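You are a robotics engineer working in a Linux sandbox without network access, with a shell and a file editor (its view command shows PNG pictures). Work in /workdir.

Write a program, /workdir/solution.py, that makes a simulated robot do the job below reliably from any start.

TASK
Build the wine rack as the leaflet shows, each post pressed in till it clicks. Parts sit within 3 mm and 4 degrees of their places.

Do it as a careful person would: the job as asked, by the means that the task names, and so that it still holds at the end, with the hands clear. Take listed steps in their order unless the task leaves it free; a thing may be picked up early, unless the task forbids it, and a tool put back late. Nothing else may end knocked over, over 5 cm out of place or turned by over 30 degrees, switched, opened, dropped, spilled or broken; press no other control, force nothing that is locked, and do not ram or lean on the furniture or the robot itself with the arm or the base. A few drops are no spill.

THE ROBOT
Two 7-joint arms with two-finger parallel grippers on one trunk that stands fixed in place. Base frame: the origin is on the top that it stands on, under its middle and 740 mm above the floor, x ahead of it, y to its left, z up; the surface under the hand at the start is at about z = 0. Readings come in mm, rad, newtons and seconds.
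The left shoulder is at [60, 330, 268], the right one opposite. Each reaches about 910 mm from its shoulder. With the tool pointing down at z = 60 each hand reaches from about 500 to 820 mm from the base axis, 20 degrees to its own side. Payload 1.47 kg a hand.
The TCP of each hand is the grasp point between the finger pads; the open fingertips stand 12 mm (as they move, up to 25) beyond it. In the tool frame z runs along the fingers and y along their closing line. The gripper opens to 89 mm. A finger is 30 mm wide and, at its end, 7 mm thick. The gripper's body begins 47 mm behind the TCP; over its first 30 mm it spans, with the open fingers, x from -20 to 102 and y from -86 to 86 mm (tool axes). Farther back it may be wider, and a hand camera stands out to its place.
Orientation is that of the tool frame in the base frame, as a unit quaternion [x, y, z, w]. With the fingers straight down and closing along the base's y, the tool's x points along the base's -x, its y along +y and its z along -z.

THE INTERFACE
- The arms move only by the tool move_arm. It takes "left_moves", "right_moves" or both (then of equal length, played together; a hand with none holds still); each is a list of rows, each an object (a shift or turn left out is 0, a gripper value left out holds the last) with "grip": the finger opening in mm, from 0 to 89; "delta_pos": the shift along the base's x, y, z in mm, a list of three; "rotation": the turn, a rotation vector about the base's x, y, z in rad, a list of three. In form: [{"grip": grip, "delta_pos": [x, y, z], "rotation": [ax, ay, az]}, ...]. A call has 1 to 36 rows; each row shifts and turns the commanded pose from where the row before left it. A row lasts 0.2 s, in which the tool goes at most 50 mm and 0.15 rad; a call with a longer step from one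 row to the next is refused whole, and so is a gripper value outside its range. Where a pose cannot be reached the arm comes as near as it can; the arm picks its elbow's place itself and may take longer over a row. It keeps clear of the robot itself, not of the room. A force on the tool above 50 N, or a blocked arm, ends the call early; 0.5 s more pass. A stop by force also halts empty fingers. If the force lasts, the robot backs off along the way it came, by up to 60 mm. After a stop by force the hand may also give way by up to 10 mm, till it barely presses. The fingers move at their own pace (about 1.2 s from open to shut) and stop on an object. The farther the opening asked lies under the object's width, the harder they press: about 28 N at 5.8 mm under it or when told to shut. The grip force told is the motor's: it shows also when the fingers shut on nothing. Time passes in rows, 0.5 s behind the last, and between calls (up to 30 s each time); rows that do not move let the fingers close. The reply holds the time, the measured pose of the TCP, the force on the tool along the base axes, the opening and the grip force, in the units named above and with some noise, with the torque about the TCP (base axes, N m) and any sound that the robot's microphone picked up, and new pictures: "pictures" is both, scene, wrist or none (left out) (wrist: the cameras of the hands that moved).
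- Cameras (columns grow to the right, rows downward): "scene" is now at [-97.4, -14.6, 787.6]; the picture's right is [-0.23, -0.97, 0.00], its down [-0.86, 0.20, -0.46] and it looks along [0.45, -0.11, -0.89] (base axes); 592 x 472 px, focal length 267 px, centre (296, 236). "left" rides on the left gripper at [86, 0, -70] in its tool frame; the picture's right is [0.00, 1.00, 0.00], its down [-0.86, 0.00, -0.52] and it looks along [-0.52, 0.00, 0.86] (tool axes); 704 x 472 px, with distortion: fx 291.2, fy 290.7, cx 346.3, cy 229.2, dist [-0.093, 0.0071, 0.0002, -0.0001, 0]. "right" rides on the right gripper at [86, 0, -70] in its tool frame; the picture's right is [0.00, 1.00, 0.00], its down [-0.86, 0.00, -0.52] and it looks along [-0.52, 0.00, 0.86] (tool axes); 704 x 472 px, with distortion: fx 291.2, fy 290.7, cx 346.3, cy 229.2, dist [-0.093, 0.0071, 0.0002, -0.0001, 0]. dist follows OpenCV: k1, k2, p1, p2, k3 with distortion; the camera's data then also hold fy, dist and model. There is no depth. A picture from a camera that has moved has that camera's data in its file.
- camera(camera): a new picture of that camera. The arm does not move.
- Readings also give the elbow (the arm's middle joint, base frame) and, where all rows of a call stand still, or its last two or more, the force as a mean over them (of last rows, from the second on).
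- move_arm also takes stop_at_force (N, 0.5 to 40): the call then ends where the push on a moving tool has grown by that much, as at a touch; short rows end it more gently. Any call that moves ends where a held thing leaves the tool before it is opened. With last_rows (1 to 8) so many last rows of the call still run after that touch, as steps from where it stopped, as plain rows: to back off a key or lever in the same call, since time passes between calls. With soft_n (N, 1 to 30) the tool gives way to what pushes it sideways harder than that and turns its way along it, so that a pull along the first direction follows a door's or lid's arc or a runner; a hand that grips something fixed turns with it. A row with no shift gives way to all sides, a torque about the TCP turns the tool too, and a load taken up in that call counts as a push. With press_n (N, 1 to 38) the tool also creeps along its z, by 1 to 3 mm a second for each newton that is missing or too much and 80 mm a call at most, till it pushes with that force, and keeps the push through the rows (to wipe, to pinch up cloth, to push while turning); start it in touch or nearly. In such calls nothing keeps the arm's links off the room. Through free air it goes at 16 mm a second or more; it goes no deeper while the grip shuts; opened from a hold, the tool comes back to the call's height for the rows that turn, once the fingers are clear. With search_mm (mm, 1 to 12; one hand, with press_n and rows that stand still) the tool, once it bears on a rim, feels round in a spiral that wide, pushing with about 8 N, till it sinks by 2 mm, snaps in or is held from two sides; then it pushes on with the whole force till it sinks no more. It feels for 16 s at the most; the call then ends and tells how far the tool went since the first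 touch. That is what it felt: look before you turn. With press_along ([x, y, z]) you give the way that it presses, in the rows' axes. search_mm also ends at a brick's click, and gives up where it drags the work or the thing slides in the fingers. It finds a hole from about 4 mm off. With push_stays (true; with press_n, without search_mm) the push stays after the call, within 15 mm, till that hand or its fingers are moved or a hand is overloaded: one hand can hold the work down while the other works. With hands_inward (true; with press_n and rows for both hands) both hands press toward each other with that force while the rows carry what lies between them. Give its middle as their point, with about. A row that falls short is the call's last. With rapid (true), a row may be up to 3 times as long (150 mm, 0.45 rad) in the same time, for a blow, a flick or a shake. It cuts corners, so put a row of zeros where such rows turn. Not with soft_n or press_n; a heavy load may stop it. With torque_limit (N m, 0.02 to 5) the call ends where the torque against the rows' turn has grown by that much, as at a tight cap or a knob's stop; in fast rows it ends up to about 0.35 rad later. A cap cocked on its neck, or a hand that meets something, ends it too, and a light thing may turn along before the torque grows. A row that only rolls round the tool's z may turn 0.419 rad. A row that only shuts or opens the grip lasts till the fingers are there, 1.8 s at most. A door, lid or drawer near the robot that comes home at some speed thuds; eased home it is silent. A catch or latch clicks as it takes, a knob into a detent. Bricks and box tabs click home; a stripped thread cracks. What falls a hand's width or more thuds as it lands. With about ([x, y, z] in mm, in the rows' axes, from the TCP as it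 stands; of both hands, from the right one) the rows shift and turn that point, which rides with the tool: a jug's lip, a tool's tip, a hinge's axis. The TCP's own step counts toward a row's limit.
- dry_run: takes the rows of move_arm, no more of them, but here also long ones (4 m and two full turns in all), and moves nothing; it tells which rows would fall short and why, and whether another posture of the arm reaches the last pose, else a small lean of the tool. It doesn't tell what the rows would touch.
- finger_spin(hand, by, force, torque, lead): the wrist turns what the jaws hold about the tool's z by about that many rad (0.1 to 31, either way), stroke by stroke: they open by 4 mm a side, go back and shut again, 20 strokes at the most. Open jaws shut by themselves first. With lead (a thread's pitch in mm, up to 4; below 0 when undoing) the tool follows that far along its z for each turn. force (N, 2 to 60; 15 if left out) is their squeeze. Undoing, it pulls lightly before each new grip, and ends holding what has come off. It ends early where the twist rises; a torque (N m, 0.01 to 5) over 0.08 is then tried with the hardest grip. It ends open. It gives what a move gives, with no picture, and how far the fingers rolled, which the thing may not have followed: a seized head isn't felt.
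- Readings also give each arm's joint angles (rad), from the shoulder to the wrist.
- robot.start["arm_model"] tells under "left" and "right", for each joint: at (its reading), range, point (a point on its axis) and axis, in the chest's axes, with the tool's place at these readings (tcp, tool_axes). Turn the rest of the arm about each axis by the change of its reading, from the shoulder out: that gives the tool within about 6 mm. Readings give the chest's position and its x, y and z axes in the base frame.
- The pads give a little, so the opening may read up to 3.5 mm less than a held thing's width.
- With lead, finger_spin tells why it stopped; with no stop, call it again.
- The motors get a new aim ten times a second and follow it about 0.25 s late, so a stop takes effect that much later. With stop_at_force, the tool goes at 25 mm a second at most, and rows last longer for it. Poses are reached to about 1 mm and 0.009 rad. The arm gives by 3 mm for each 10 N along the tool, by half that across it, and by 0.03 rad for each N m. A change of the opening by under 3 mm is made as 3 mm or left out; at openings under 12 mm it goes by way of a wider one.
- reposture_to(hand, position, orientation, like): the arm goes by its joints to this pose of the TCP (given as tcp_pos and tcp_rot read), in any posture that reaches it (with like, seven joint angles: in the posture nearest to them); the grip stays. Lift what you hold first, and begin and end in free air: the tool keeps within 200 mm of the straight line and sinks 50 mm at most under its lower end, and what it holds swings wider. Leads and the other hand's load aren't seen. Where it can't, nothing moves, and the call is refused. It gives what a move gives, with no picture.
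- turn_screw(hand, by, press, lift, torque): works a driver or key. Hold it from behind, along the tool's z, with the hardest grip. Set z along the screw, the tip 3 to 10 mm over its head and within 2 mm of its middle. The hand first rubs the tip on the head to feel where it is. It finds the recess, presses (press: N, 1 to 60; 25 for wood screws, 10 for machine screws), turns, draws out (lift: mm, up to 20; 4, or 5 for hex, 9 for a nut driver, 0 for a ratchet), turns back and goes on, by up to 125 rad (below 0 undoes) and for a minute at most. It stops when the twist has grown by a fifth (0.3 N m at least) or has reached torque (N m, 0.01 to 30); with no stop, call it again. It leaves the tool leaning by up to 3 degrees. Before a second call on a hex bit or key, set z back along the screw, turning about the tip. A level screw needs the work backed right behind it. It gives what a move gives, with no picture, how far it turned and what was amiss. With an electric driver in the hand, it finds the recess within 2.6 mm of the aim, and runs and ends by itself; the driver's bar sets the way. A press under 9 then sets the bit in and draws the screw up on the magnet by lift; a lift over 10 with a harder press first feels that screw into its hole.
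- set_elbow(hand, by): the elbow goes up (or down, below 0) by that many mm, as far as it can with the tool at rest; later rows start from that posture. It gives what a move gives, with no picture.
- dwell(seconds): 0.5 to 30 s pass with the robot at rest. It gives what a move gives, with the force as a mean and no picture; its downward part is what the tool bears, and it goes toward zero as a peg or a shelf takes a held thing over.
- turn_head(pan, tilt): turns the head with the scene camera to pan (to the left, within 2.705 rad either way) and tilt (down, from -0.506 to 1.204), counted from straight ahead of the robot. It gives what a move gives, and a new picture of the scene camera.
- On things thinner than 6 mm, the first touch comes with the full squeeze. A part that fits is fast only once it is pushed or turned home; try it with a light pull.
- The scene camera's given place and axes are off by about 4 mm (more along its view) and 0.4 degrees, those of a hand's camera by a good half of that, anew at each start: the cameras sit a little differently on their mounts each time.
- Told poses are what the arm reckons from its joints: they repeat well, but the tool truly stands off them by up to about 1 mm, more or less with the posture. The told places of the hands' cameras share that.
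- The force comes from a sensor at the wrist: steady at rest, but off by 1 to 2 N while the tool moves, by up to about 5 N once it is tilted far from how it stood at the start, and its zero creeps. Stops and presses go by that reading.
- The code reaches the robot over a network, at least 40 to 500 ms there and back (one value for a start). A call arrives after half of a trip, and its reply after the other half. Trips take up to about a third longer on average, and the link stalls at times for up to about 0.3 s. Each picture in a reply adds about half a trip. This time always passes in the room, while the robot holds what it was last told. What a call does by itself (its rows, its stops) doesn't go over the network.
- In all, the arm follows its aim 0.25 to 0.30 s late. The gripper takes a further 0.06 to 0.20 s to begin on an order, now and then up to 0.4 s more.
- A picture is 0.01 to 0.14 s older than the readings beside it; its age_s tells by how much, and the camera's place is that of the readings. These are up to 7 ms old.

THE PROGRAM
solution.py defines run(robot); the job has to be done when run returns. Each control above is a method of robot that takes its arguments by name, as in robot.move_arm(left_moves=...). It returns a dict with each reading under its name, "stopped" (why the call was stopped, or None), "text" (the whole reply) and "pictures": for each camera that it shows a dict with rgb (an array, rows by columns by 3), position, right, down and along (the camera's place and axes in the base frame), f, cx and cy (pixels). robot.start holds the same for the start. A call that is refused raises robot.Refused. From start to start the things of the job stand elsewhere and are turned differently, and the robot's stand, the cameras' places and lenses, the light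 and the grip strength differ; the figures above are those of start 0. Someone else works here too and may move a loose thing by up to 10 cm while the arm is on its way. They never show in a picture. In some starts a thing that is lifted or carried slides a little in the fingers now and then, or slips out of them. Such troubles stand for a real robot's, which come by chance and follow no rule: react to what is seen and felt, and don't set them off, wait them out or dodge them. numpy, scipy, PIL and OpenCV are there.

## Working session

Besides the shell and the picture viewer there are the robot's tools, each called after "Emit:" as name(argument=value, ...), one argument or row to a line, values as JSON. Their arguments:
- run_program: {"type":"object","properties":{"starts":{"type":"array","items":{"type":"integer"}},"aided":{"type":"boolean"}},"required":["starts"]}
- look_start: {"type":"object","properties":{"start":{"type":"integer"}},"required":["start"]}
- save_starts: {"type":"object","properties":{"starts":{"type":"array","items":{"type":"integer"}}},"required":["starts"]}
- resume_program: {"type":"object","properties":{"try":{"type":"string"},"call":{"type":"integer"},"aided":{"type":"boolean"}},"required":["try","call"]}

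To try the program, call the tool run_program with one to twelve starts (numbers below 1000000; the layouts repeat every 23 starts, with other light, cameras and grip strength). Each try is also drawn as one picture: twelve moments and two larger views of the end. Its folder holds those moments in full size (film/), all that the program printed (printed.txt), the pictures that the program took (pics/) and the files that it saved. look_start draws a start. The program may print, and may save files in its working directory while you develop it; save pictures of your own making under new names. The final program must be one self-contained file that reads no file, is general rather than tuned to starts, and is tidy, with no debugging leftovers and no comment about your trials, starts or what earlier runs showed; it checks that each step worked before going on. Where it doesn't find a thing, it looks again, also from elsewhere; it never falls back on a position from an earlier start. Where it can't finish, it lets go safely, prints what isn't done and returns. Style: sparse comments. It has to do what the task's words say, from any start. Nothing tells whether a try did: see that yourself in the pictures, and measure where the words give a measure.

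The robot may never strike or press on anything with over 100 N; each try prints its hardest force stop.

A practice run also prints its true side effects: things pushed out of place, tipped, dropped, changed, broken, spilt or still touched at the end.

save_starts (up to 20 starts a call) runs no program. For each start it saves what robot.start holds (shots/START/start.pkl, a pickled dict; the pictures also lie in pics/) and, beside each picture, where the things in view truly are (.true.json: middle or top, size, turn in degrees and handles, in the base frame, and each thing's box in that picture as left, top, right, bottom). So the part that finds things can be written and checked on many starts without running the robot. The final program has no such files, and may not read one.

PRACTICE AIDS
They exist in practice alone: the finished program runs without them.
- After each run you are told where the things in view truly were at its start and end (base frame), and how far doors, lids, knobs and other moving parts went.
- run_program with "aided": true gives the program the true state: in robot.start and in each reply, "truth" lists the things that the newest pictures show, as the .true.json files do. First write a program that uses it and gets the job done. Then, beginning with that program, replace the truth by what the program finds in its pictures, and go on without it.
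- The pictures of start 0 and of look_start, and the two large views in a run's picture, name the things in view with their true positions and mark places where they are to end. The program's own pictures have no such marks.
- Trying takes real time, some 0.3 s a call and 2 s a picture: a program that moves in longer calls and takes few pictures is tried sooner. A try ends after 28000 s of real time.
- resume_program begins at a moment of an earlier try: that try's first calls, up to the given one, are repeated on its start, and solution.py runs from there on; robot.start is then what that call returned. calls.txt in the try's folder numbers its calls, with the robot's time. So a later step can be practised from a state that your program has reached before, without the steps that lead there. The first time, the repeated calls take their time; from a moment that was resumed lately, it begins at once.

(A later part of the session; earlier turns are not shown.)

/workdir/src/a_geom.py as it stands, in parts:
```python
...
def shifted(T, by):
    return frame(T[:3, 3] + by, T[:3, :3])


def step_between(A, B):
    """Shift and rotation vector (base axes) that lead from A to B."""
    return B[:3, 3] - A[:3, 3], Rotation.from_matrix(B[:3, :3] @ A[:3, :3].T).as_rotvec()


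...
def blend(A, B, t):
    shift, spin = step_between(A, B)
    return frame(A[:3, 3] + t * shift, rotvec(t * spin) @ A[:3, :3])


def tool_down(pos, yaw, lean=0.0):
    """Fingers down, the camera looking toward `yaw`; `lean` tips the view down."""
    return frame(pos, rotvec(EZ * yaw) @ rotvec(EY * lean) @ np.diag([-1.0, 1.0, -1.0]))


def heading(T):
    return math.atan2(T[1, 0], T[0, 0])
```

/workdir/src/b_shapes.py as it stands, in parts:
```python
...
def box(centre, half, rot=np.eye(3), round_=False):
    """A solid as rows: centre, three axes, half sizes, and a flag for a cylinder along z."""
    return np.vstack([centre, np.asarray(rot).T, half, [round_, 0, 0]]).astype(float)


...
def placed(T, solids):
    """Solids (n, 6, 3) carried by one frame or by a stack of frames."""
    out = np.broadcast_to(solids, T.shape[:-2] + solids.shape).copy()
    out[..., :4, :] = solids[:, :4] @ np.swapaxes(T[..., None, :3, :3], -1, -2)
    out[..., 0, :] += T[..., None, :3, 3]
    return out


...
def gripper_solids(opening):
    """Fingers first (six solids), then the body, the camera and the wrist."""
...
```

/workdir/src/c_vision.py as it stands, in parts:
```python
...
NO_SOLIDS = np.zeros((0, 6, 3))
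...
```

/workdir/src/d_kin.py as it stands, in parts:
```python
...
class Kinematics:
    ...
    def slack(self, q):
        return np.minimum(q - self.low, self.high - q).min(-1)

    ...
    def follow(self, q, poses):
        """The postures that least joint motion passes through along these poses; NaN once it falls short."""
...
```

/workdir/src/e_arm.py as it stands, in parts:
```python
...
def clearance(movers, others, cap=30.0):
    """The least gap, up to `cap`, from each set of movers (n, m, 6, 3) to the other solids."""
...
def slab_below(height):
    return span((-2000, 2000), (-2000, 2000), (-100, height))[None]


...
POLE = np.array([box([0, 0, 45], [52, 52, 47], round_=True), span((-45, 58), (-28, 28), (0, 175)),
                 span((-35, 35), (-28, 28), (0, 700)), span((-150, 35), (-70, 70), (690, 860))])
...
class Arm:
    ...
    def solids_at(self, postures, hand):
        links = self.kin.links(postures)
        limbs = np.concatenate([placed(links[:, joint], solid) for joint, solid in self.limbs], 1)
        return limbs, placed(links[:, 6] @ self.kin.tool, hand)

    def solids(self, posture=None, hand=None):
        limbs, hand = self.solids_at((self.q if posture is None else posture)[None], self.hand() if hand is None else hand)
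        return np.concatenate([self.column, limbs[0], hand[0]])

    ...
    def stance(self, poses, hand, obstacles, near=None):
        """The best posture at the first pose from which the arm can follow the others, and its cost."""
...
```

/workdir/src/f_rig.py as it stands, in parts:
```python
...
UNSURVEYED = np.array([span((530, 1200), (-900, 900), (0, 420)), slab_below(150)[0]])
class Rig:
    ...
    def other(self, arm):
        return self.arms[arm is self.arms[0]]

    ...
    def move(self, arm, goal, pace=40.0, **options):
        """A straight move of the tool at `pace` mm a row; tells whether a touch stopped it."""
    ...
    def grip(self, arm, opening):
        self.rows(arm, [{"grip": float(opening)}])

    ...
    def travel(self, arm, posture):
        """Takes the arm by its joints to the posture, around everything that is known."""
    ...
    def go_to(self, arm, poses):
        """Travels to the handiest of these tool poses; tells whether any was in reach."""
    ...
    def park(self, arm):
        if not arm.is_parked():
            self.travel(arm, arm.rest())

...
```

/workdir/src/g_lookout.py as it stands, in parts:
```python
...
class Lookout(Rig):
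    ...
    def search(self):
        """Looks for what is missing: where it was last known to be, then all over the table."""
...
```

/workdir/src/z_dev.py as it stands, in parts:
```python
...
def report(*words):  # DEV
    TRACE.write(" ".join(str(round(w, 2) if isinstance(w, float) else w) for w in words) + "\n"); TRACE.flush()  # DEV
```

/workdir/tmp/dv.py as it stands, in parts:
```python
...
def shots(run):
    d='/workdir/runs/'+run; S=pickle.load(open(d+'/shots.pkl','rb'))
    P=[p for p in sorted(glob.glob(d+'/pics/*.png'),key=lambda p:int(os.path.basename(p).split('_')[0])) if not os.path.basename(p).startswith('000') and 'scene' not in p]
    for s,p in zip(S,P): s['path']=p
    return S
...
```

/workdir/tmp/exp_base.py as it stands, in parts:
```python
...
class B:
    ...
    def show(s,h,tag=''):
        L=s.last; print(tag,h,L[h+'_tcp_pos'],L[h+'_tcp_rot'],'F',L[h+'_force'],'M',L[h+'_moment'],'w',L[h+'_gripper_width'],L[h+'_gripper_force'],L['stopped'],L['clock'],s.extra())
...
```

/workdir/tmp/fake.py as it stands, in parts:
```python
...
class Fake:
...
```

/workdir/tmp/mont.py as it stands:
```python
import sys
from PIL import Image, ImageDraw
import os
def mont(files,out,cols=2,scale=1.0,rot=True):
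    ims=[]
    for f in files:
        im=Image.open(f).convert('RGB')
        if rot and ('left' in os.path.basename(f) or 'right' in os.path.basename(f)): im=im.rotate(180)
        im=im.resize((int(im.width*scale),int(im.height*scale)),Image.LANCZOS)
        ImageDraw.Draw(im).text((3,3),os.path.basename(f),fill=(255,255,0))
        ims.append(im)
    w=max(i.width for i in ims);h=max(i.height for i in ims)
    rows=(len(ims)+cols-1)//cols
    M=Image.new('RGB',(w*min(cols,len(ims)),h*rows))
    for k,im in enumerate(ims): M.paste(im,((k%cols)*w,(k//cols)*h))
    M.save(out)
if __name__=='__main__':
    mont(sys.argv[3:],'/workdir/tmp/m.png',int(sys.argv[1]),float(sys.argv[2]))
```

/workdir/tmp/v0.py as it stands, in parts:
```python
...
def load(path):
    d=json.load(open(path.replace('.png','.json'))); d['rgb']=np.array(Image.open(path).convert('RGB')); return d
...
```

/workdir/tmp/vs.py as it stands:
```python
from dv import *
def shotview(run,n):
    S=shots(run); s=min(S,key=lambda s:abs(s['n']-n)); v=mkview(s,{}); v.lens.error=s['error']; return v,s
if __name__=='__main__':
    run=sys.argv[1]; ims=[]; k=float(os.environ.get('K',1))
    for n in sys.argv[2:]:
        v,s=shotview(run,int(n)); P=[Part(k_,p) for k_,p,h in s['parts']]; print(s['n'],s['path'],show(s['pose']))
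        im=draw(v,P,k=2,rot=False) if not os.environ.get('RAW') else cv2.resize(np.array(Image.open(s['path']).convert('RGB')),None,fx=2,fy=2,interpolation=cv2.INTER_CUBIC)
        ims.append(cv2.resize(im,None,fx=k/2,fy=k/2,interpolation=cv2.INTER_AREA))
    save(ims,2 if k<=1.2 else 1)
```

```bash
cd /workdir; grep -h "leant" runs/016_start7/trace.txt | cut -c1-500; cd tmp; cat > r2.py <<'E'
from vs import *
from e_arm import *
S=shots('016_start1')
for n in (332,344):
  s=min(S,key=lambda s:abs(s['n']-n))
  B=s['blockers']; own=B[:11]; other=B[11:-4]
  print(show(s['pose']))
  for i,o in list(enumerate(own))[4:]:
    print(i,o[0],o[4],'pole',[round(clearance(o[None,None],POLE[k:k+1],200)[0]) for k in range(4)],'other',round(clearance(o[None,None],other,200)[0]))
  print('hand-other',[round(clearance(placed(s['pose'],gripper_solids(22))[None],other[k:k+1],200)[0]) for k in range(12)])
print(other[:12,0])
E
python r2.py; python mont.py 2 1 ../runs/016_start1/film/10_469s.png ../runs/016_start1/film/11_567s.png; grep -n "337\|336\|335" ../runs/016_start1/calls.txt | head
```

```text
   #526 t=891/1007 right 12 rows [  0.    0.1 -34.8]  {'stop_at_force': 4} -> [233.8, -315.3, 57.9] F[0.1, 0.2, -0.1] w22.0 ['the right forearm leant on something, up to 73 N', 'hardest press of base, trunk or arm so far: 72 N', 'stops so far: 1', 'stopped in row 7 (right hand): the arm was blocked (forearm on something outside); the commanded pose is now the measured one']
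[ 165.9   189.4   272.8   -26.85   16.34 -179.88]
4 [  68.88 -322.7   337.16] [48. 88. 70.] pole [200, 200, 189, 200] other 200
5 [  84.21 -310.5   455.55] [46. 46. 55.] pole [200, 200, 200, 200] other 200
6 [  95.19 -297.64  528.82] [49.5 85.  50. ] pole [200, 200, 194, 188] other 200
7 [ 110.73 -250.28  550.31] [ 50.  50. 100.] pole [200, 200, 147, 153] other 200
8 [ 134.79 -182.99  600.52] [49.  90.  57.5] pole [200, 200, 63, 68] other 200
9 [161.1  -78.33 568.15] [46. 46. 60.] pole [200, 200, 88, 118] other 200
10 [193.41  50.26 523.13] [35.5 72.  80. ] pole [200, 200, 62, 125] other 97
hand-other [122, 200, 56, 56, 58, 114, 92, 86, 134, 200, 200, 200]
[168.7  185.1  218.7  -27.15  15.87 179.6 ]
4 [ 128.2  -314.34  267.74] [48. 88. 70.] pole [200, 200, 200, 200] other 200
5 [ 245.23 -287.82  267.11] [46. 46. 55.] pole [200, 200, 200, 200] other 200
6 [ 317.3  -266.44  269.11] [49.5 85.  50. ] pole [200, 200, 200, 200] other 200
7 [ 335.42 -219.23  288.83] [ 50.  50. 100.] pole [200, 200, 200, 200] other 200
8 [ 380.   -149.25  316.1 ] [49.  90.  57.5] pole [200, 200, 200, 200] other 200
9 [339.46 -55.49 363.61] [46. 46. 60.] pole [200, 200, 200, 200] other 200
10 [283.06  57.4  424.28] [35.5 72.  80. ] pole [200, 200, 158, 200] other 167
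hand-other [96, 186, 61, 58, 62, 128, 110, 113, 179, 200, 200, 200]
[[ 60.07 330.19  78.1 ]
 [  5.07 330.19  33.1 ]
 [ 60.07 330.19 212.1 ]
 [ 60.07 330.19 268.1 ]
 [ 53.73 324.29 337.56]
 [ 42.87 314.17 456.64]
 [ 39.91 311.74 531.74]
 [ 69.71 342.3  565.28]
 [105.15 378.85 636.27]
 [184.08 459.1  640.89]
 [282.3  558.9  641.66]
 [339.44 616.95 636.14]]
335:335 470.3 s move_arm
336:336 472.7 s move_arm
337:337 474.8 s move_arm
```

View /workdir/tmp/m.png

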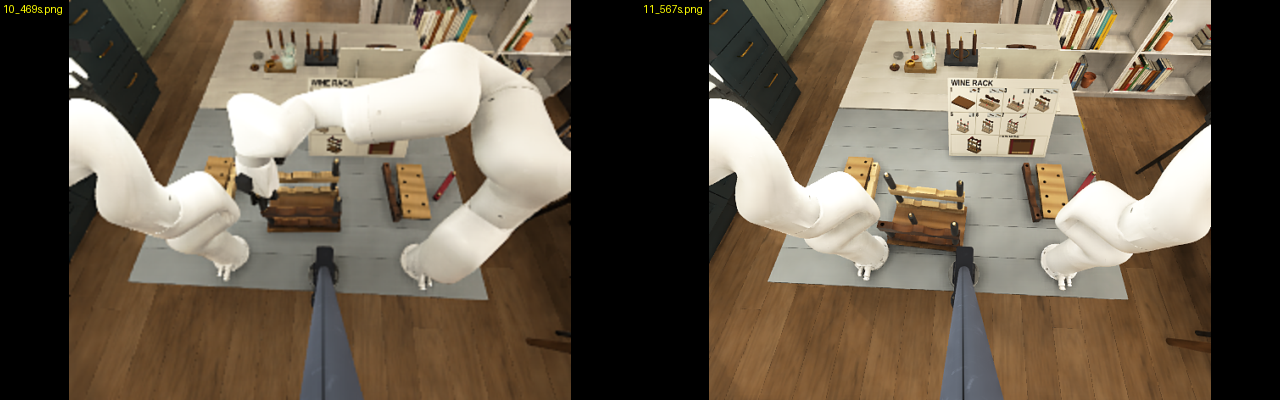

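```bash
cd /workdir; grep -B14 -A3 "#526 " runs/016_start7/trace.txt | cut -c1-330 | sed 's/  */ /g'; grep -h "out of reach" runs/01[2-7]*/trace.txt | cut -c1-260 | sed 's/  */ /g' | head; ls tmp; cat tmp/x_hole.py | head -40; cat x.sh
```

```text
 #515 t=870/984 left rep dq 0.04 -> [356.9, 636.3, 390.1] F[0.2, 0.0, -0.1] w88.8 
 #516 t=872/986 right rep dq 0.02 -> [353.5, -311.6, 423.2] F[0.0, 0.1, -0.2] w22.0 
 #517 t=874/988 right rep dq 0.01 -> [162.3, -190.1, 406.4] F[0.0, 0.0, 0.2] w22.0 
 #518 t=876/989 right 3 rows [ 0.3 0.3 -50.1] -> [162.8, -189.7, 355.9] F[0.1, 0.1, 0.1] w22.0 
 in hand [ 0.09 -0.36 -0.09 0.04 0. -0.01] 0.84 [ 0.44 -0.37 -0.99 0.07 0.34 -0.05] 0.89 67.0
 rack [-2.7 -1.19 -0. ] -0.25 0.41 792.0
SETBACK the rack is not where it was
 #520 t=880/993 right rep dq 0.06 -> [496.8, -2.1, 325.8] F[-0.3, -0.1, 1.0] w22.0 
 REFUSED [429.74 -65.47 174.84 58.4 -38.52 169.33] [-1.29 0.2 2.12 2.41 2.15 -0.24 -2.42] [-0.55 -0.52 1.11 2.28 1.23 0.48 -2.04] it found no way there; nothing moved
 #521 t=882/997 right rep dq 0.10 -> [535.6, -154.1, 181.5] F[-0.7, 0.2, 0.0] w22.0 
 #522 t=884/998 right rep dq 0.17 -> [464.5, -238.8, 139.8] F[-0.1, 1.0, 0.2] w22.0 
 #523 t=885/999 right rep dq 0.16 -> [460.9, -204.5, 226.6] F[0.0, 0.1, 0.2] w22.0 
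 #524 t=886/1000 right rep dq 0.17 -> [220.1, -319.9, 155.4] F[0.1, 0.2, 0.1] w22.0 
 #525 t=888/1002 right 4 rows [ -0.1 -0. -95.1] -> [219.9, -320.2, 59.4] F[0.0, 0.0, 0.2] w22.0 
 #526 t=891/1007 right 12 rows [ 0. 0.1 -34.8] {'stop_at_force': 4} -> [233.8, -315.3, 57.9] F[0.1, 0.2, -0.1] w22.0 ['the right forearm leant on something, up to 73 N', 'hardest press of base, trunk or arm so far: 72 N', 'stops so far: 1', 'stopped in row 7 (right hand): the arm was blocked (forearm on something outside)
 #527 t=892/1009 right 1 rows [0 0 0] 44.0 -> [233.7, -315.4, 57.7] F[0.0, 0.3, 0.5] w43.9 ['hardest press of base, trunk or arm so far: 72 N', 'stops so far: 1']
 #528 t=893/1010 right 3 rows [-0.1 -1.2 89.8] -> [233.6, -316.4, 147.8] F[0.0, 0.3, 0.2] w43.9 ['hardest press of base, trunk or arm so far: 72 N', 'stops so far: 1']
 #529 t=895/1010 right 1 rows [0 0 0] 89.0 -> [233.8, -316.4, 148.2] F[0.0, 0.1, 0.3] w88.8 ['hardest press of base, trunk or arm so far: 72 N', 'stops so far: 1']
 #232 t=344/362 left 4 rows [ 1.2 -1.9 100.1] -> [224.5, -213.2, 288.7] F[-0.1, 0.0, -0.5] w43.6 ['left hand out of reach, approached as far as the arm can: row 4 (row 4: the arm would meet the other arm; short by 15.0 mm and 0.0 rad)']
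 #335 t=470/516 right 1 rows [-0.2 0.1 -6. ] -> [165.6, 188.5, 233.3] F[-0.2, -0.9, -0.1] w22.0 ['right hand out of reach, approached as far as the arm can: row 1 (row 1: the arm would meet the other arm; short by 4.0 mm and 0.0 rad)']
a.py
armfit.py
build.py
c1.py
c2.py
c3.py
c4.py
col.pkl
dv.py
e2.py
e3.py
e4.py
e5.py
e6.py
exp_base.py
fake.py
leaf.png
m.png
m0.png
m1.png
m2.png
m3.png
mont.py
o1.txt
o2.txt
p1.py
p1a.txt
p1all.sh
p1b.txt
r1.py
r2.py
scanlib.py
sum.py
t1.py
t2.py
t3.py
t4.py
t5.py
v0.py
vs.py
x_hole.py
x_ref.py
x_sag.py
from i_build import *  # DEV


def run(robot):
    B = Builder(robot)
    B.survey()
    out = []
    for part in [p for p in B.parts if p.kind in RAILS]:
        for e in SIGNS:
            spot = apply(part.pose, [e * PEG_X, 0, 18])
            arm = B.arms[int(spot[1] < 0)]
            B.park(B.other(arm))
            ok = False
            for h, lean in ((110, 0.6), (130, 0.55), (150, 0.5), (170, 0.4)):
                if B.go_to(arm, [camera_at(spot + h * EZ, yaw, lean) for yaw in np.arange(8) * np.pi / 4]):
                    v = B.look(arm)
                    out.append((v.number, part.kind, part.pose, e, h))
                    break
    pickle.dump(out, open("holes.pkl", "wb"))
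#!/bin/sh
cd /workdir && python tmp/build.py src/a_geom.py src/b_shapes.py src/c_vision.py src/c_search.py src/d_kin.py src/e_arm.py src/f_rig.py src/g_lookout.py src/h_plan.py src/z_dev.py src/i_build.py $1 && python -m py_compile solution.py
```

```bash
cd /workdir; grep -l dry_run runs/*/solution.py; cat tmp/x_ref.py | head -50; head -c 2500 runs/014_start1/printed.txt; echo; head -c 1500 runs/015_start1/printed.txt; cat tmp/p1.py tmp/p1all.sh
```

```text
runs/004_start1/solution.py
runs/007_start1/solution.py
runs/014_start1/solution.py
from i_build import *  # DEV


def run(robot):
    B = Rig(robot)
    B.scenery = slab_below(100)
    for arm in B.arms:
        B.move(arm, tool_down([min(arm.pose[0, 3], 400), arm.pose[1, 3], 330], 0))
    arm = B.arms[0]
    B.park(B.other(arm))
    report(B.other(arm).q)
    B.grip(arm, 22)
    B.go_to(arm, [tool_down([260, -100, 295], np.radians(-30))])
    report(arm.q, show(arm.pose))
    for p in ([190, -191, 295], [160, -190, 220], [120, -190, 220], [100, -160, 220], [100, -100, 220], [80, -50, 220], [150,-260,220], [200,-300,220]):
        for yaw in (-30, 60):
            shift, spin = step_between(arm.pose, tool_down(p, np.radians(yaw)))
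            try:
                r = robot.dry_run(left_moves=[{"delta_pos": (shift / 4).tolist(), "rotation": (spin / 4).tolist()}] * 4)
                report(p, yaw, {k: v for k, v in r.items() if k not in ("pictures",) and not k.startswith(("left_", "right_", "chest", "head"))})
            except robot.Refused as e:
                report(p, yaw, "REF", e)

from fake import *
import g_lookout,h_plan,i_build; from i_build import *
for m in (g_lookout,h_plan,i_build): m.report=c_search.report; m.show=show; m.CALLS=[0]
def world(s):
    B=Builder(Fake(s)); B.parts=truth(s); s%=23
    for p in B.parts:
        if p.kind=='top bar' and p.tilt==90: p.pose=p.pose@frame([0,0,0])
    if s==12: B.parts.append(Part('top bar',frame([144,-484,16])@turn(EZ,1.3)@turn(EX,np.pi)))
    B.rack=[p for p in B.parts if p.kind=='base']; B.scenery=span((730,1500),(-1500,1500),(0,330))[None]
    return B
def sim(s,verbose=True):
    B=world(s); out=[]; t0=time.time()
    for a in B.arms: B.park(a)
    for n in range(1,17):
        kind=B.steps[n][0]; t=time.time(); c=B.plan_fetch(kind,B.seat(n))
        if not c: out.append('NONE '+kind+str([show(p.pose) for p in B.loose() if p.kind==kind])); break
        part,h=c; a=h.arm; g=show(h.grasp.pose@DOWNWARD); tp=time.time()-t
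        try:
            B.park(B.other(a)); B.grip(a,h.opening); B.travel(a,h.posture); B.move(a,h.tool); B.grip(a,0)
            a.held,a.grasp,a.in_hand=part,h.grasp,inverse(h.grasp.pose); B.move(a,shifted(h.tool,HOVER*way_out(h.tool)))
            put=B.seat_hold(a,kind,B.seat(n),a.grasp); rel=''
            if not put:
                gv,tk=B.plan_meeting(a,part,a.grasp,B.seat(n)); b=tk.arm
                B.travel(a,gv.posture); B.move(a,gv.tool); B.grip(b,44); B.travel(b,tk.posture); B.move(b,tk.tool)
                a.held=None; b.held,b.grasp,b.in_hand=part,tk.grasp,inverse(tk.grasp.pose); B.move(a,a.pose@frame(-70*EZ)); B.park(a); a=b
                put=B.seat_hold(a,kind,B.seat(n),a.grasp); rel=' RELAY %s %s'%(np.round(gv.tool[:3,3]),np.round(show(tk.grasp.pose@DOWNWARD)))
            B.travel(a,put.posture); B.move(a,put.tool); a.held=None; part.pose=B.seat(n); B.rack.append(part); B.grip(a,44); B.move(a,shifted(put.tool,90*EZ))
        except Exception as e:
            import traceback; out.append('FAIL %s %r'%(kind,e)); break
        out.append('%s%s(%.0f,%.0f°,o%.0f c%.1f/%.1f %.0fs)%s'%(kind[0],h.arm.name[0].upper(),g[0] if kind!='post' else g[2],g[4],h.opening,h.cost,put.cost,tp,rel))
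    print(s,'cpu %.0f robot %.0f'%(time.time()-t0,B.robot.t),' '.join(out),flush=True)
if __name__=='__main__':
    for s in map(int,sys.argv[1:]): sim(s)
(timeout 560 python p1.py 0 1 2 3 4 5 6 7 8 9 10 11 > p1a.txt 2>&1 &  timeout 560 python p1.py 12 13 14 15 16 17 18 19 20 21 22 > p1b.txt 2>&1; wait); cat p1a.txt p1b.txt | awk '{n=gsub(/RELAY/,"RELAY"); f=index($0,"FAIL"); g=index($0,"NONE"); printf "%s(cpu %s, t %s, relay %d) %s%s; ", $1,$3,$5,n,(f?substr($0,f,100):""),(g?substr($0,g,200):"")}' | cut -c1-2000
```

```bash
cd /workdir; head -c 3500 runs/014_start1/trace.txt | cut -c1-420; cat tmp/fake.py
```

```text
   #1 t=1/1 left 3 rows [-23.4   0.   81.2]   -> [399.2, 187.4, 331.0] F[-0.2, 0.3, 0.1] w88.9 
      res [-0.8  0.3  1.   0.  -0.2  0. ] 1
   #2 t=2/1 right 1 rows [-14.2   0.   30.4]   -> [399.6, -207.0, 329.9] F[0.5, -0.1, 0.1] w88.9 
      res [-0.4  0.2 -0.1  0.2 -0.4 -0.2] 1
   #3 t=6/3 right rep dq 0.05  -> [149.8, -650.0, 380.1] F[0.4, -0.1, 0.2] w88.9 
[-1.07 -0.48 -0.16  2.06 -0.07  1.56 -2.  ]
   #4 t=8/5 left 1 rows [0 0 0] 22.0  -> [399.6, 187.5, 330.5] F[-0.2, 0.3, 0.0] w21.7 
   #5 t=10/6 left rep dq 0.09  -> [260.8, -99.4, 295.0] F[0.0, -0.1, 0.0] w21.7 
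[ 0.63 -0.02  0.5   1.87  0.01  1.29 -2.54] [260.8  -99.4  295.   149.87   0.05 179.75]
[190, -191, 295] -30 {'stopped': None, 'text': 'left hand would fall short: row 4 (row 4: the arm would meet the other arm; short by 11.0 mm and 0.0 rad; no clear posture reaches the last pose from here; it does with the tool turned by [-0.227, 0.122, 0.0] rad about the base axes)', 'left hand would fall short': 'row 4 (row 4: the arm would meet the other arm; short by 11.0 mm and 0.0 rad; no clear posture reaches th
[190, -191, 295] 60 {'stopped': None, 'text': 'left hand would fall short: row 3, 4 (row 3: the arm would meet the other arm; short by 21.0 mm and 0.297 rad; no clear posture reaches the last pose from here; it does with the tool turned by [-0.454, 0.262, 0.0] rad about the base axes)', 'left hand would fall short': 'row 3, 4 (row 3: the arm would meet the other arm; short by 21.0 mm and 0.297 rad; no clear posture r
[160, -190, 220] -30 {'stopped': None, 'text': 'left hand would fall short: row 4 (row 4: the arm would meet the other arm; short by 29.0 mm and 0.0 rad; no clear posture reaches the last pose from here; it does with the tool turned by [-0.454, 0.262, 0.0] rad about the base axes)', 'left hand would fall short': 'row 4 (row 4: the arm would meet the other arm; short by 29.0 mm and 0.0 rad; no clear posture reaches th
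[160, -190, 220] 60 {'stopped': None, 'text': 'left hand would fall short: row 3, 4 (row 3: the arm would meet the other arm; short by 36.0 mm and 0.367 rad; no clear posture reaches the last pose from here)', 'left hand would fall short': 'row 3, 4 (row 3: the arm would meet the other arm; short by 36.0 mm and 0.367 rad; no clear posture reaches the last pose from here)'}
[120, -190, 220] -30 {'stopped': None, 'text': 'left hand would fall short: row 3, 4 (row 3: the arm would meet the other arm; short by 10.0 mm and 0.0 rad; no clear posture reaches the last pose from here; it does with the tool turned by [-0.454, 0.262, 0.0] rad about the base axes)', 'left hand would fall short': 'row 3, 4 (row 3: the arm would meet the other arm; short by 10.0 mm and 0.0 rad; no clear posture reac
[120, -190, 220] 60 {'stopped': None, 'text': 'left hand would fall short: row 3, 4 (row 3: the arm would meet the other arm; short by 46.0 mm and 0.401 rad; no clear posture reaches the last pose from here)', 'left hand would fall short': 'row 3, 4 (row 3: the arm would meet the other arm; short by 46.0 mm and 0.401 rad; no clear posture reaches the
from dv import *
from f_rig import *
import f_rig
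f_rig.trace=lambda *a:None; f_rig.keep_picture=lambda *a:None
class Fake:
    class Refused(Exception): pass
    def __init__(s,n):
        s.start=pickle.load(open(f'/workdir/shots/{n%23}/start.pkl','rb')); s.state=dict(s.start); s.t=0; s.n=0
        chest=frame(s.start['chest position'],np.array(s.start['chest axes']).T)
        s.K={h:Kinematics(s.start['arm_model'][h],chest) for h in HANDS}; s.state['stopped']=None
    def put(s,h,q):
        T=s.K[h].forward(q); s.state.update({h+'_joint angles':list(q),h+'_tcp_pos':list(T[:3,3]),h+'_tcp_rot':list(Rotation.from_matrix(T[:3,:3]).as_quat()),'text':''}); s.n+=1; return dict(s.state)
    def reposture_to(s,hand,position,orientation,like):
        s.t+=.8+1.2*np.abs(np.array(like)-s.state[hand+'_joint angles']).max(); return s.put(hand,np.array(like))
    def move_arm(s,left_moves=None,right_moves=None,**kw):
        h='left' if left_moves else 'right'; q=np.array(s.state[h+'_joint angles']); T=s.K[h].forward(q); P=[]
        for r in left_moves or right_moves:
            T=frame(T[:3,3]+r.get('delta_pos',[0,0,0]),rotvec(r.get('rotation',[0,0,0]))@T[:3,:3]); P.append(T)
            if 'grip' in r: s.state[h+'_gripper_width']=max(r['grip'],22)
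        s.t+=.5+.2*len(P); q0=q; path=s.K[h].follow(q,P); q=path[-1]; assert np.isfinite(q).all() and s.K[h].slack(q)>0, (h,q0,path,show(P[0]),show(P[-1]))
        return s.put(h,q)
```

```bash
cd /workdir; cat > tmp/x_env.py <<'E'
from i_build import *  # DEV


def rows_between(a, b, n):
    shift, spin = step_between(a, b)
    return [{"delta_pos": (shift / n).tolist(), "rotation": (spin / n).tolist()}] * n


def run(robot):
    B = Rig(robot)
    B.scenery = np.concatenate([slab_below(125), UNSURVEYED[:1]])
    for arm in B.arms:
        B.move(arm, tool_down([min(arm.pose[0, 3], 400), arm.pose[1, 3], 330], 0))
    arm, other = B.arms
    B.park(other)
    B.grip(arm, 22)
    out = []
    for yaw in (0, 90, 180, 270):
        if not B.go_to(arm, [tool_down([330, -100, 300], np.radians(yaw + 50))]):
            continue
        for beta, z, lean in itertools.product((15, 45, 75), (50, 150, 250, 330), (0, 0.4, -0.4)):
            way = np.array([math.cos(math.radians(beta)), math.sin(math.radians(beta)), 0])
            a, b = (tool_down(np.r_[other.kin.shoulder[:2], z] + r * way, math.radians(yaw + beta), lean) for r in (340, 100))
            try:
                text = robot.dry_run(left_moves=rows_between(arm.pose, a, 4) + rows_between(a, b, 30))["text"]
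            except robot.Refused as e:
                text = "REF " + str(e)
            out.append(("dry", arm.q, other.q, a, b, text))
    pickle.dump(out, open("env.pkl", "wb"))
    rng = np.random.default_rng(1)
    for k in range(70):
        beta, z, yaw, lean = rng.uniform(-110, 40), rng.uniform(170, 300), rng.uniform(0, 6.28), rng.choice([0, 0, 0.26, -0.26, 0.5, -0.5])
        way = np.array([math.cos(math.radians(beta)), math.sin(math.radians(beta)), 0])
        poses = [tool_down(np.r_[arm.kin.shoulder[:2], z] + r * way, yaw, lean) for r in np.arange(300, 90, -15)]
        hand, obstacles = arm.hand(), B.obstacles(arm)
        n = next((n for n in range(len(poses), 3, -1) if clearance(placed(np.array(poses[:n]), hand), obstacles).min() > 10
                  and arm.stance(poses[:n], hand, obstacles)[0] is not None), None)
        if not n:
            continue
        try:
            B.travel(arm, arm.stance(poses[:n], hand, obstacles)[0])
            for pose in poses[1:n]:
                q0, t0 = arm.q, time.time()
                want = arm.kin.follow(q0, [pose])[-1]
                B.move(arm, pose)
                out.append(("real", k, q0, want, arm.q, pose, arm.pose, B.text))
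                if B.text and "out of" in str(B.text) or np.abs(want - arm.q).max() > 0.15:
                    break
            B.move(arm, shifted(arm.pose, 60 * way))
        except Setback as e:
            report(e)
        pickle.dump(out, open("env.pkl", "wb"))
E
./x.sh tmp/x_env.py
```

```text
(no output)
```

Emit:
run_program(
  starts=[0],
)

```text
start 0: the program ran to its end; ended at 780 s after 916 calls; force stops 0; side effects: none; picture: runs/018_start0/film.png
truly, at the start (base frame, mm): wine rack base middle [338.0, -184.0, 18.0], turned 58.0 degrees; neck rail middle [314.0, 33.0, 18.0], turned -2.0 degrees; bottle rail middle [301.0, -393.0, 18.0], turned -1.0 degrees; neck rail middle [92.0, 71.0, 18.0], turned -97.0 degrees; bottle rail middle [182.0, -448.0, 18.0], turned 4.0 degrees; neck rail middle [495.0, 118.0, 18.0], turned -3.0 degrees; bottle rail middle [328.0, -506.0, 18.0], turned 3.0 degrees; top bar middle [279.0, 330.0, 11.0], turned -41.0 degrees; top bar middle [294.0, -710.0, 16.0], turned 132.0 degrees; rack post middle [195.0, 185.0, 51.0], turned -90.0 degrees; rack post middle [260.0, 185.0, 51.0], turned -90.0 degrees; rack post middle [195.0, -565.0, 51.0], turned -90.0 degrees; rack post middle [260.0, -565.0, 51.0], turned -90.0 degrees; rack post middle [325.0, 185.0, 51.0], turned -90.0 degrees; rack post middle [390.0, 185.0, 51.0], turned -90.0 degrees; rack post middle [325.0, -565.0, 51.0], turned -90.0 degrees
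truly, at the end (base frame, mm): wine rack base middle [338.0, -184.0, 18.0], turned 58.0 degrees; neck rail middle [314.0, 33.0, 18.0], turned -2.0 degrees; bottle rail middle [301.0, -393.0, 18.0], turned -1.0 degrees; neck rail middle [92.0, 71.0, 18.0], turned -97.0 degrees; bottle rail middle [182.0, -448.0, 18.0], turned 4.0 degrees; neck rail middle [495.0, 118.0, 18.0], turned -3.0 degrees; bottle rail middle [328.0, -506.0, 18.0], turned 3.0 degrees; top bar middle [279.0, 330.0, 11.0], turned -41.0 degrees; top bar middle [294.0, -710.0, 16.0], turned 132.0 degrees; rack post middle [195.0, 185.0, 51.0], turned -90.0 degrees; rack post middle [260.0, 185.0, 51.0], turned -90.0 degrees; rack post middle [195.0, -565.0, 51.0], turned -90.0 degrees; rack post middle [260.0, -565.0, 51.0], turned -90.0 degrees; rack post middle [325.0, 185.0, 51.0], turned -90.0 degrees; rack post middle [390.0, 185.0, 51.0], turned -90.0 degrees; rack post middle [325.0, -565.0, 51.0], turned -90.0 degrees
```

```bash
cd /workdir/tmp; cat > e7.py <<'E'
from fake import *
import re,collections
D=pickle.load(open('/workdir/runs/018_start0/env.pkl','rb'))
R=Rig(Fake(0)); arm,other=R.arms
C=collections.Counter()
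rows=[]
for d in D:
    if d[0]!='dry': continue
    _,q,qo,a,b,text=d
    m=re.search(r'\(row (\d+): ([^;]*); short by ([\d.]+) mm and ([\d.]+) rad',text)
    if not m: C[text[:60]]+=1; continue
    C[m[2]]+=1
    k=int(m[1])
    if k<=5 or 'other arm' not in m[2]: continue
    t=(k-4)/30-float(m[3])/240; T=blend(a,b,t)
    O=other.solids(qo,NO_SOLIDS)
    H=placed(T,gripper_solids(22))
    rel=T[:3,3]-other.kin.shoulder; beta=np.degrees(np.arctan2(rel[1],rel[0])); yaw=(np.degrees(heading(T))+180-beta+45)%360-45
    rows.append((T,O))
    print('b%3d z%3d yaw%4d lean%3d r%4d'%(beta,T[2,3],yaw,show(T)[4],np.hypot(*rel[:2])),'mine',[round(clearance(H[None],O[k:k+1],200)[0]) for k in (0,2,3,4,5)]) if len(rows)%3==0 else 0
print(C); pickle.dump(rows,open('env_rows.pkl','wb'))
E
python e7.py
```

```text
b 14 z150 yaw   0 lean-22 r 180 mine [91, -9, -9, 8, 136]
b 14 z250 yaw   0 lean-22 r 180 mine [115, 52, 28, 0, 77]
b 45 z 50 yaw   0 lean  0 r 181 mine [2, 6, 38, 51, 162]
b 45 z150 yaw   0 lean-22 r 206 mine [102, 31, 31, 41, 146]
b 44 z250 yaw   0 lean-22 r 196 mine [128, 78, 27, 24, 83]
b 45 z330 yaw   0 lean-22 r 166 mine [173, 68, 51, 10, 37]
b 75 z150 yaw   0 lean  0 r 216 mine [53, -3, -5, 12, 125]
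b 75 z250 yaw   0 lean  0 r 229 mine [146, 38, 8, 10, 76]
b 75 z330 yaw   0 lean  0 r 222 mine [200, 109, 68, 0, 52]
b 15 z 50 yaw  90 lean  0 r 155 mine [27, -1, 7, 16, 155]
b 14 z150 yaw  90 lean-22 r 180 mine [58, 12, 19, 29, 110]
b 15 z330 yaw  90 lean-22 r 179 mine [167, 65, 48, 21, 79]
b 45 z150 yaw  90 lean-22 r 184 mine [62, 28, 30, 43, 105]
b 44 z250 yaw  90 lean-22 r 204 mine [134, 48, 48, 52, 106]
b 45 z330 yaw  90 lean-22 r 191 mine [174, 86, 56, 39, 83]
b 75 z 50 yaw  90 lean 22 r 154 mine [27, 0, 12, 32, 152]
b 75 z150 yaw  90 lean 22 r 183 mine [61, 15, 21, 31, 105]
b 75 z250 yaw  90 lean 22 r 190 mine [122, 31, 21, 26, 89]
b 75 z330 yaw  90 lean 22 r 194 mine [176, 78, 58, 28, 82]
b 15 z 50 yaw 180 lean 22 r 107 mine [19, 7, 35, 51, 178]
b 14 z150 yaw 180 lean 22 r 132 mine [45, 15, 26, 42, 145]
b 14 z330 yaw 180 lean-22 r 227 mine [200, 122, 99, 57, 73]
b 44 z150 yaw 180 lean  0 r 196 mine [113, 68, 62, 66, 114]
b 44 z250 yaw 180 lean  0 r 196 mine [132, 85, 68, 66, 108]
b 45 z330 yaw 180 lean  0 r 169 mine [166, 72, 60, 45, 81]
b 75 z 50 yaw 180 lean  0 r 160 mine [59, 13, 11, 18, 144]
b 75 z150 yaw 180 lean-22 r 268 mine [148, 63, 52, 41, 112]
b 75 z250 yaw 180 lean-22 r 227 mine [171, 72, 61, 9, 50]
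b 75 z330 yaw 180 lean-22 r 223 mine [200, 118, 97, 42, 40]
b 14 z 50 yaw 270 lean 22 r 153 mine [25, -2, 10, 31, 155]
b 15 z250 yaw 270 lean  0 r 171 mine [107, 20, 0, 8, 81]
b 45 z 50 yaw 270 lean  0 r 180 mine [51, 29, 36, 50, 161]
b 45 z150 yaw 270 lean 22 r 180 mine [58, 24, 26, 40, 101]
b 44 z250 yaw 270 lean 22 r 204 mine [134, 48, 48, 52, 106]
b 45 z330 yaw 270 lean 22 r 192 mine [175, 87, 56, 40, 84]
b 75 z150 yaw 270 lean  0 r 167 mine [48, -1, -2, 12, 78]
b 75 z250 yaw 270 lean  0 r 178 mine [113, 24, 7, 11, 71]
b 75 z330 yaw 270 lean  0 r 194 mine [179, 80, 63, 24, 77]
Counter({'the arm would meet the other arm': 116, "the arm would meet the robot's body": 12, 'the arm is stretched': 11, 'joint 7 at its end (1 is at the shoulder)': 4, 'every row is in reach': 1})
```

```bash
cd /workdir/tmp; cat > e8.py <<'E'
from fake import *
import re,collections
D=[d for d in pickle.load(open('/workdir/runs/018_start0/env.pkl','rb')) if d[0]=='real']
R=Rig(Fake(0)); arm,other=R.arms; hand=gripper_solids(22)
for k in sorted({d[1] for d in D}):
    E=[d for d in D if d[1]==k]; _,_,q0,want,q,pose,got,text=E[-1]
    limbs,h=arm.solids_at(want[None],hand); far=np.concatenate([limbs[:,8:],h],1)
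    rel=pose[:3,3]-arm.kin.shoulder; dev=np.abs(want-q).max()
    why=re.search(r'row 1: ([^;]*)',str(text))
    print(k,len(E),'r%4d z%d'%(np.hypot(*rel[:2]),pose[2,3]),'dev %.2f'%dev,'col %d sh %d fore %d pole %d'%(clearance(far,arm.column,99)[0],clearance(far,limbs[:,:4],99)[0],clearance(h[:,:-1],limbs[:,4:9],99)[0],clearance(np.concatenate([limbs[:,2:],h],1),POLE,99)[0]),'slack %.2f'%arm.kin.slack(want),why[1] if why else '', np.round(want,1) if dev>.15 or why else '')
print(arm.kin.low,arm.kin.high)
E
python e8.py
```

```text
0 13 r 105 z293 dev 0.01 col 99 sh 18 fore 53 pole 99 slack 0.49  
1 5 r 225 z225 dev 0.00 col 60 sh 7 fore 44 pole 99 slack 0.06  
2 11 r 135 z241 dev 0.03 col 71 sh 6 fore 54 pole 99 slack 0.21 the arm would meet the robot's body [ 1.1 -1.6  0.4  2.9 -0.1  1.7 -1.8]
3 13 r 105 z212 dev 0.01 col 27 sh 8 fore 54 pole 99 slack 0.35  
4 11 r 135 z228 dev 0.00 col 61 sh 13 fore 54 pole 99 slack 0.23  
5 6 r 210 z204 dev 0.00 col 99 sh 5 fore 54 pole 7 slack 0.40  
6 13 r 105 z233 dev 0.05 col 45 sh 9 fore 54 pole 99 slack 0.38  
7 12 r 120 z240 dev 0.02 col 57 sh 9 fore 54 pole 99 slack 0.36  
9 13 r 105 z270 dev 0.00 col 88 sh 13 fore 54 pole 99 slack 0.40  
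10 13 r 105 z175 dev 0.00 col 10 sh 25 fore 56 pole 99 slack 0.30  
12 9 r 165 z203 dev 0.01 col 68 sh 18 fore 52 pole 99 slack 0.13  
13 12 r 120 z267 dev 0.00 col 81 sh 10 fore 55 pole 99 slack 0.40  
14 12 r 120 z258 dev 0.01 col 71 sh 8 fore 54 pole 76 slack 0.38  
15 8 r 180 z194 dev 0.00 col 91 sh 15 fore 48 pole 99 slack 0.24  
16 13 r 105 z281 dev 0.00 col 99 sh 15 fore 54 pole 99 slack 0.44  
17 11 r 135 z170 dev 0.01 col 39 sh 13 fore 51 pole 65 slack 0.17  
18 12 r 120 z278 dev 0.00 col 92 sh 16 fore 55 pole 99 slack 0.41  
19 11 r 134 z274 dev 0.00 col 99 sh 6 fore 55 pole 99 slack 0.45  
21 11 r 134 z173 dev 0.01 col 43 sh 17 fore 52 pole 99 slack 0.10  
22 13 r 105 z277 dev 0.00 col 94 sh 10 fore 54 pole 99 slack 0.42  
23 13 r 105 z269 dev 0.01 col 91 sh 19 fore 59 pole 72 slack 0.48  
24 12 r 120 z178 dev 0.00 col 29 sh 9 fore 54 pole 99 slack 0.14  
25 11 r 135 z211 dev 0.01 col 51 sh 17 fore 54 pole 99 slack 0.22  
27 11 r 134 z183 dev 0.01 col 46 sh 17 fore 53 pole 99 slack 0.13  
28 12 r 119 z264 dev 0.01 col 81 sh 12 fore 55 pole 99 slack 0.38  
29 12 r 120 z252 dev 0.22 col 73 sh 6 fore 55 pole 99 slack 0.35  [-0.2 -1.4  0.2  2.8 -0.1  1.7  1.7]
30 10 r 150 z240 dev 0.00 col 83 sh 11 fore 54 pole 99 slack 0.19  
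33 11 r 134 z224 dev 0.01 col 58 sh 18 fore 54 pole 99 slack 0.26  
34 13 r 105 z246 dev 0.01 col 69 sh 11 fore 54 pole 99 slack 0.45  
35 9 r 165 z228 dev 0.41 col 99 sh -1 fore 45 pole 99 slack 0.32  [ 0.3 -1.2  0.2  2.8 -2.7 -1.   2.6]
37 11 r 135 z244 dev 0.00 col 70 sh 15 fore 54 pole 99 slack 0.33  
38 12 r 120 z272 dev 0.00 col 85 sh 14 fore 54 pole 99 slack 0.41  
39 13 r 104 z259 dev 0.01 col 80 sh 25 fore 57 pole 99 slack 0.44  
41 13 r 104 z272 dev 0.01 col 89 sh 20 fore 55 pole 99 slack 0.40  
42 11 r 135 z238 dev 0.01 col 65 sh 13 fore 54 pole 99 slack 0.31  
43 5 r 224 z208 dev 0.01 col 49 sh 13 fore 35 pole 99 slack 0.39  
45 13 r 105 z279 dev 0.00 col 93 sh 9 fore 54 pole 99 slack 0.35  
46 13 r 105 z251 dev 0.01 col 71 sh 22 fore 56 pole 68 slack 0.41  
47 10 r 150 z221 dev 0.00 col 72 sh 12 fore 54 pole 99 slack 0.18  
48 11 r 135 z298 dev 0.00 col 99 sh 9 fore 51 pole 15 slack 0.49  
49 11 r 135 z219 dev 0.47 col 61 sh 9 fore 55 pole 99 slack 0.14  [ 0.3 -1.8 -0.2  3.  -0.1  1.7 -0.5]
50 13 r 105 z172 dev 0.00 col 12 sh 15 fore 55 pole 99 slack 0.17  
51 13 r 105 z267 dev 0.01 col 80 sh 16 fore 55 pole 99 slack 0.51  
53 11 r 135 z204 dev 0.01 col 52 sh 16 fore 54 pole 73 slack 0.20  
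54 12 r 119 z274 dev 0.01 col 88 sh 14 fore 54 pole 99 slack 0.38  
55 10 r 150 z173 dev 0.01 col 59 sh 3 fore 38 pole 99 slack 0.14  
56 11 r 135 z232 dev 0.00 col 63 sh 14 fore 55 pole 99 slack 0.27  
57 11 r 134 z220 dev 0.01 col 55 sh 11 fore 54 pole 99 slack 0.26  
58 13 r 104 z281 dev 0.00 col 99 sh 12 fore 55 pole 99 slack 0.44  
59 13 r 104 z271 dev 0.00 col 93 sh 24 fore 57 pole 81 slack 0.48  
61 13 r 105 z249 dev 0.00 col 65 sh 20 fore 54 pole 99 slack 0.46  
62 11 r 134 z257 dev 0.00 col 80 sh 8 fore 55 pole 99 slack 0.35  
63 12 r 120 z190 dev 0.07 col 33 sh 12 fore 56 pole 99 slack 0.14 the arm would meet the robot's body [-0.3 -1.5 -0.1  3.  -0.1  1.7 -0.3]
66 8 r 180 z228 dev 0.00 col 99 sh 10 fore 51 pole 99 slack 0.34  
67 11 r 135 z257 dev 0.01 col 81 sh 6 fore 54 pole 99 slack 0.28  
68 7 r 195 z172 dev 0.01 col 38 sh 9 fore 36 pole 99 slack 0.15  
[-3.05 -2.02 -3.05 -0.05 -3.05 -1.66 -3.05] [3.05 2.06 3.05 3.16 3.05 3.11 3.05]
```

```bash
cd /workdir/tmp; cat > e9.py <<'E'
from fake import *
rows=pickle.load(open('env_rows.pkl','rb'))
for name,env in [('axis -215..-40',box([0,0,-127],[1,1,87],round_=True)),('axis -130..-60',box([0,0,-95],[1,1,35],round_=True)),('axis -100..-70',box([0,0,-85],[1,1,15],round_=True)),('axis -215..0',box([0,0,-107],[1,1,107],round_=True))]:
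    d=np.array([clearance(placed(T,env[None])[None],O[:10],300)[0] for T,O in rows])
    print(name,np.percentile(d,[0,10,25,50,75,90,97,100]).round())
d=np.array([clearance(placed(T,gripper_solids(22))[None],O[:10],300)[0] for T,O in rows]); print(np.percentile(d,[0,10,25,50,75,90,97,100]).round())
env=box([0,0,-127],[1,1,87],round_=True)
for T,O in rows:
    d=[round(clearance(placed(T,env[None])[None],O[k:k+1],300)[0]) for k in (0,2,3,4,5,6)]
    if min(d)>92: print(show(T).round(),d)
E
python e9.py
```

```text
axis -215..-40 [ 25.  48.  62.  79.  92. 110. 120. 152.]
axis -130..-60 [ 37.  57.  68.  88. 103. 117. 135. 156.]
axis -100..-70 [ 40.  58.  71.  90. 110. 123. 145. 156.]
axis -215..0 [ 25.  47.  61.  76.  90. 109. 117. 152.]
[-14.  -2.   5.  20.  35.  47.  57.  66.]
[ 266. -275.  150. -165.    0. -180.] [150, 107, 105, 112, 179, 176]
[ 268. -274.  250. -165.    0. -180.] [196, 112, 107, 115, 177, 129]
[ 257. -134.   50. -135.   23. -180.] [153, 102, 102, 108, 213, 260]
[ 230. -160.  150. -135.    0. -180.] [178, 148, 148, 152, 198, 196]
[ 206. -184.  150. -135.  -23. -180.] [159, 130, 130, 154, 246, 246]
[ 236. -154.  250. -135.    0. -180.] [224, 158, 156, 160, 203, 165]
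[ 199. -192.  250. -135.  -23. -180.] [192, 120, 119, 123, 197, 192]
[ 254. -136.  250. -135.   23. -180.] [231, 161, 139, 109, 146, 112]
[ 216. -175.  330. -135.    0. -180.] [258, 163, 129, 131, 174, 134]
[ 178. -212.  330. -135.  -23. -180.] [238, 134, 93, 94, 141, 135]
[ 116. -121.  150. -105.    0.  180.] [153, 110, 108, 109, 165, 156]
[ 108. -151.  150. -105.  -23. -180.] [137, 95, 109, 121, 217, 205]
[ 119. -109.  250. -105.    0.  180.] [207, 125, 121, 120, 170, 121]
[ 111. -140.  250. -105.  -23. -180.] [193, 109, 104, 110, 189, 170]
[ 117. -116.  330. -105.    0.  180.] [259, 155, 135, 113, 162, 110]
[ 199. -192.  150.  -45.    0.  180.] [134, 103, 103, 107, 154, 163]
[ 204. -186.  250.  -45.    0.  180.] [188, 113, 111, 115, 158, 120]
[ 204. -186.  250.  -45.  -23.  180.] [186, 113, 111, 115, 162, 122]
[ 204. -187.  250.  -45.   23.  180.] [185, 112, 110, 114, 170, 135]
[ 196. -194.  330.  -45.    0.  180.] [242, 142, 103, 103, 146, 106]
[ 195. -195.  330.  -45.  -23.  180.] [239, 139, 101, 102, 144, 104]
[ 193. -197.  330.  -45.   23.  180.] [237, 137, 98, 99, 146, 108]
[ 257. -133.   50.   45.  -23.  180.] [154, 103, 103, 109, 213, 260]
[ 199. -192.  150.   45.    0.  180.] [134, 103, 103, 107, 154, 163]
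[ 199. -192.  250.   45.    0.  180.] [182, 105, 103, 107, 150, 112]
[ 178. -212.  330.   45.   23.  180.] [238, 134, 93, 94, 141, 135]
[ 193. -197.  150.  135.    0.  180.] [126, 95, 95, 99, 146, 157]
[ 204. -186.  250.  135.    0.  180.] [188, 113, 111, 115, 158, 120]
[ 204. -187.  250.  135.  -23.  180.] [185, 112, 110, 114, 170, 135]
[ 204. -186.  250.  135.   23.  180.] [186, 113, 111, 115, 162, 122]
[ 196. -194.  330.  135.    0.  180.] [242, 142, 103, 103, 146, 106]
[ 193. -197.  330.  135.  -23.  180.] [237, 137, 98, 99, 146, 108]
[ 196. -194.  330.  135.   23.  180.] [240, 140, 102, 103, 145, 105]
```

```bash
cd /workdir/tmp; cat > e9.py <<'E'
from fake import *
rows=pickle.load(open('env_rows.pkl','rb'))
H=gripper_solids(22)
for g in ([25,25,25],[20,60,25],[20,65,40],[10,60,40],[15,55,45],[15,65,50]):
    d=[]
    for T,O in rows:
        O=O.copy(); O[:2,4]+=8; O[[2,4],4]+=g; O[3,4]+=[g[0],g[0],g[1]]; O[5:10,4]+=25
        d.append(clearance(placed(T,H)[None],O[:10],300)[0])
    print(g,np.percentile(d,[0,10,25,50,75,90,97,100]).round())
    if g==[15,65,50]:
      for (T,O),x in zip(rows,d):
        if x>-5: print(show(T).round(),round(x))
E
python e9.py
```

```text
[25, 25, 25] [-44. -33. -27. -10.   5.  22.  30.  40.]
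[20, 60, 25] [-66. -51. -38. -32. -22. -13.  -3.   6.]
[20, 65, 40] [-70. -52. -42. -35. -26. -18.  -8.   1.]
[10, 60, 40] [-61. -43. -36. -26. -20. -12.  -3.   6.]
[15, 55, 45] [-60. -46. -35. -27. -17.  -8.   2.  11.]
[15, 65, 50] [-67. -49. -42. -33. -25. -17.  -8.   1.]
[ 257. -134.   50. -135.   23. -180.] -1
[ 257. -133.   50.   45.  -23.  180.] 0
[ 199. -192.  150.   45.    0.  180.] -3
[ 199. -192.  250.   45.    0.  180.] 1
```

```bash
cd /workdir; cat runs/01[2-8]*/trace.txt | grep -o "stopped in row[^']*\|stopped:[^']*" | sed 's/[0-9.]\+/N/g' | sort | uniq -c | sort -rn | head; cat runs/01[2-8]*/trace.txt | grep -o "heard:[^']*" | sort | uniq -c; grep -n "self.rack\|B.rack" src/*.py | wc -l; cp -r src src_v1
```

```text
     84 stopped in row N (left hand): the force on the tool changed by as much as was asked; the commanded pose now lies on the row
     50 stopped in row N (right hand): the force on the tool changed by as much as was asked; the commanded pose now lies on the row
      6 stopped in row N (left hand): it sank and bears again, or is held from two sides; the commanded pose is now the measured one
      4 stopped in row N (left hand): the force on the tool passed its limit at N N (the readings are from after the stop); the commanded pose is now the measured one
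      3 stopped in row N (right hand): the force on the tool passed its limit at N N (the readings are from after the stop); the commanded pose is now the measured one
      3 stopped in row N (right hand): it sank and bears again, or is held from two sides; the commanded pose is now the measured one
      2 stopped in row N (right hand): the arm was blocked (forearm on something outside); the commanded pose is now the measured one
     50 heard: snap
      1 heard: thud
28
```

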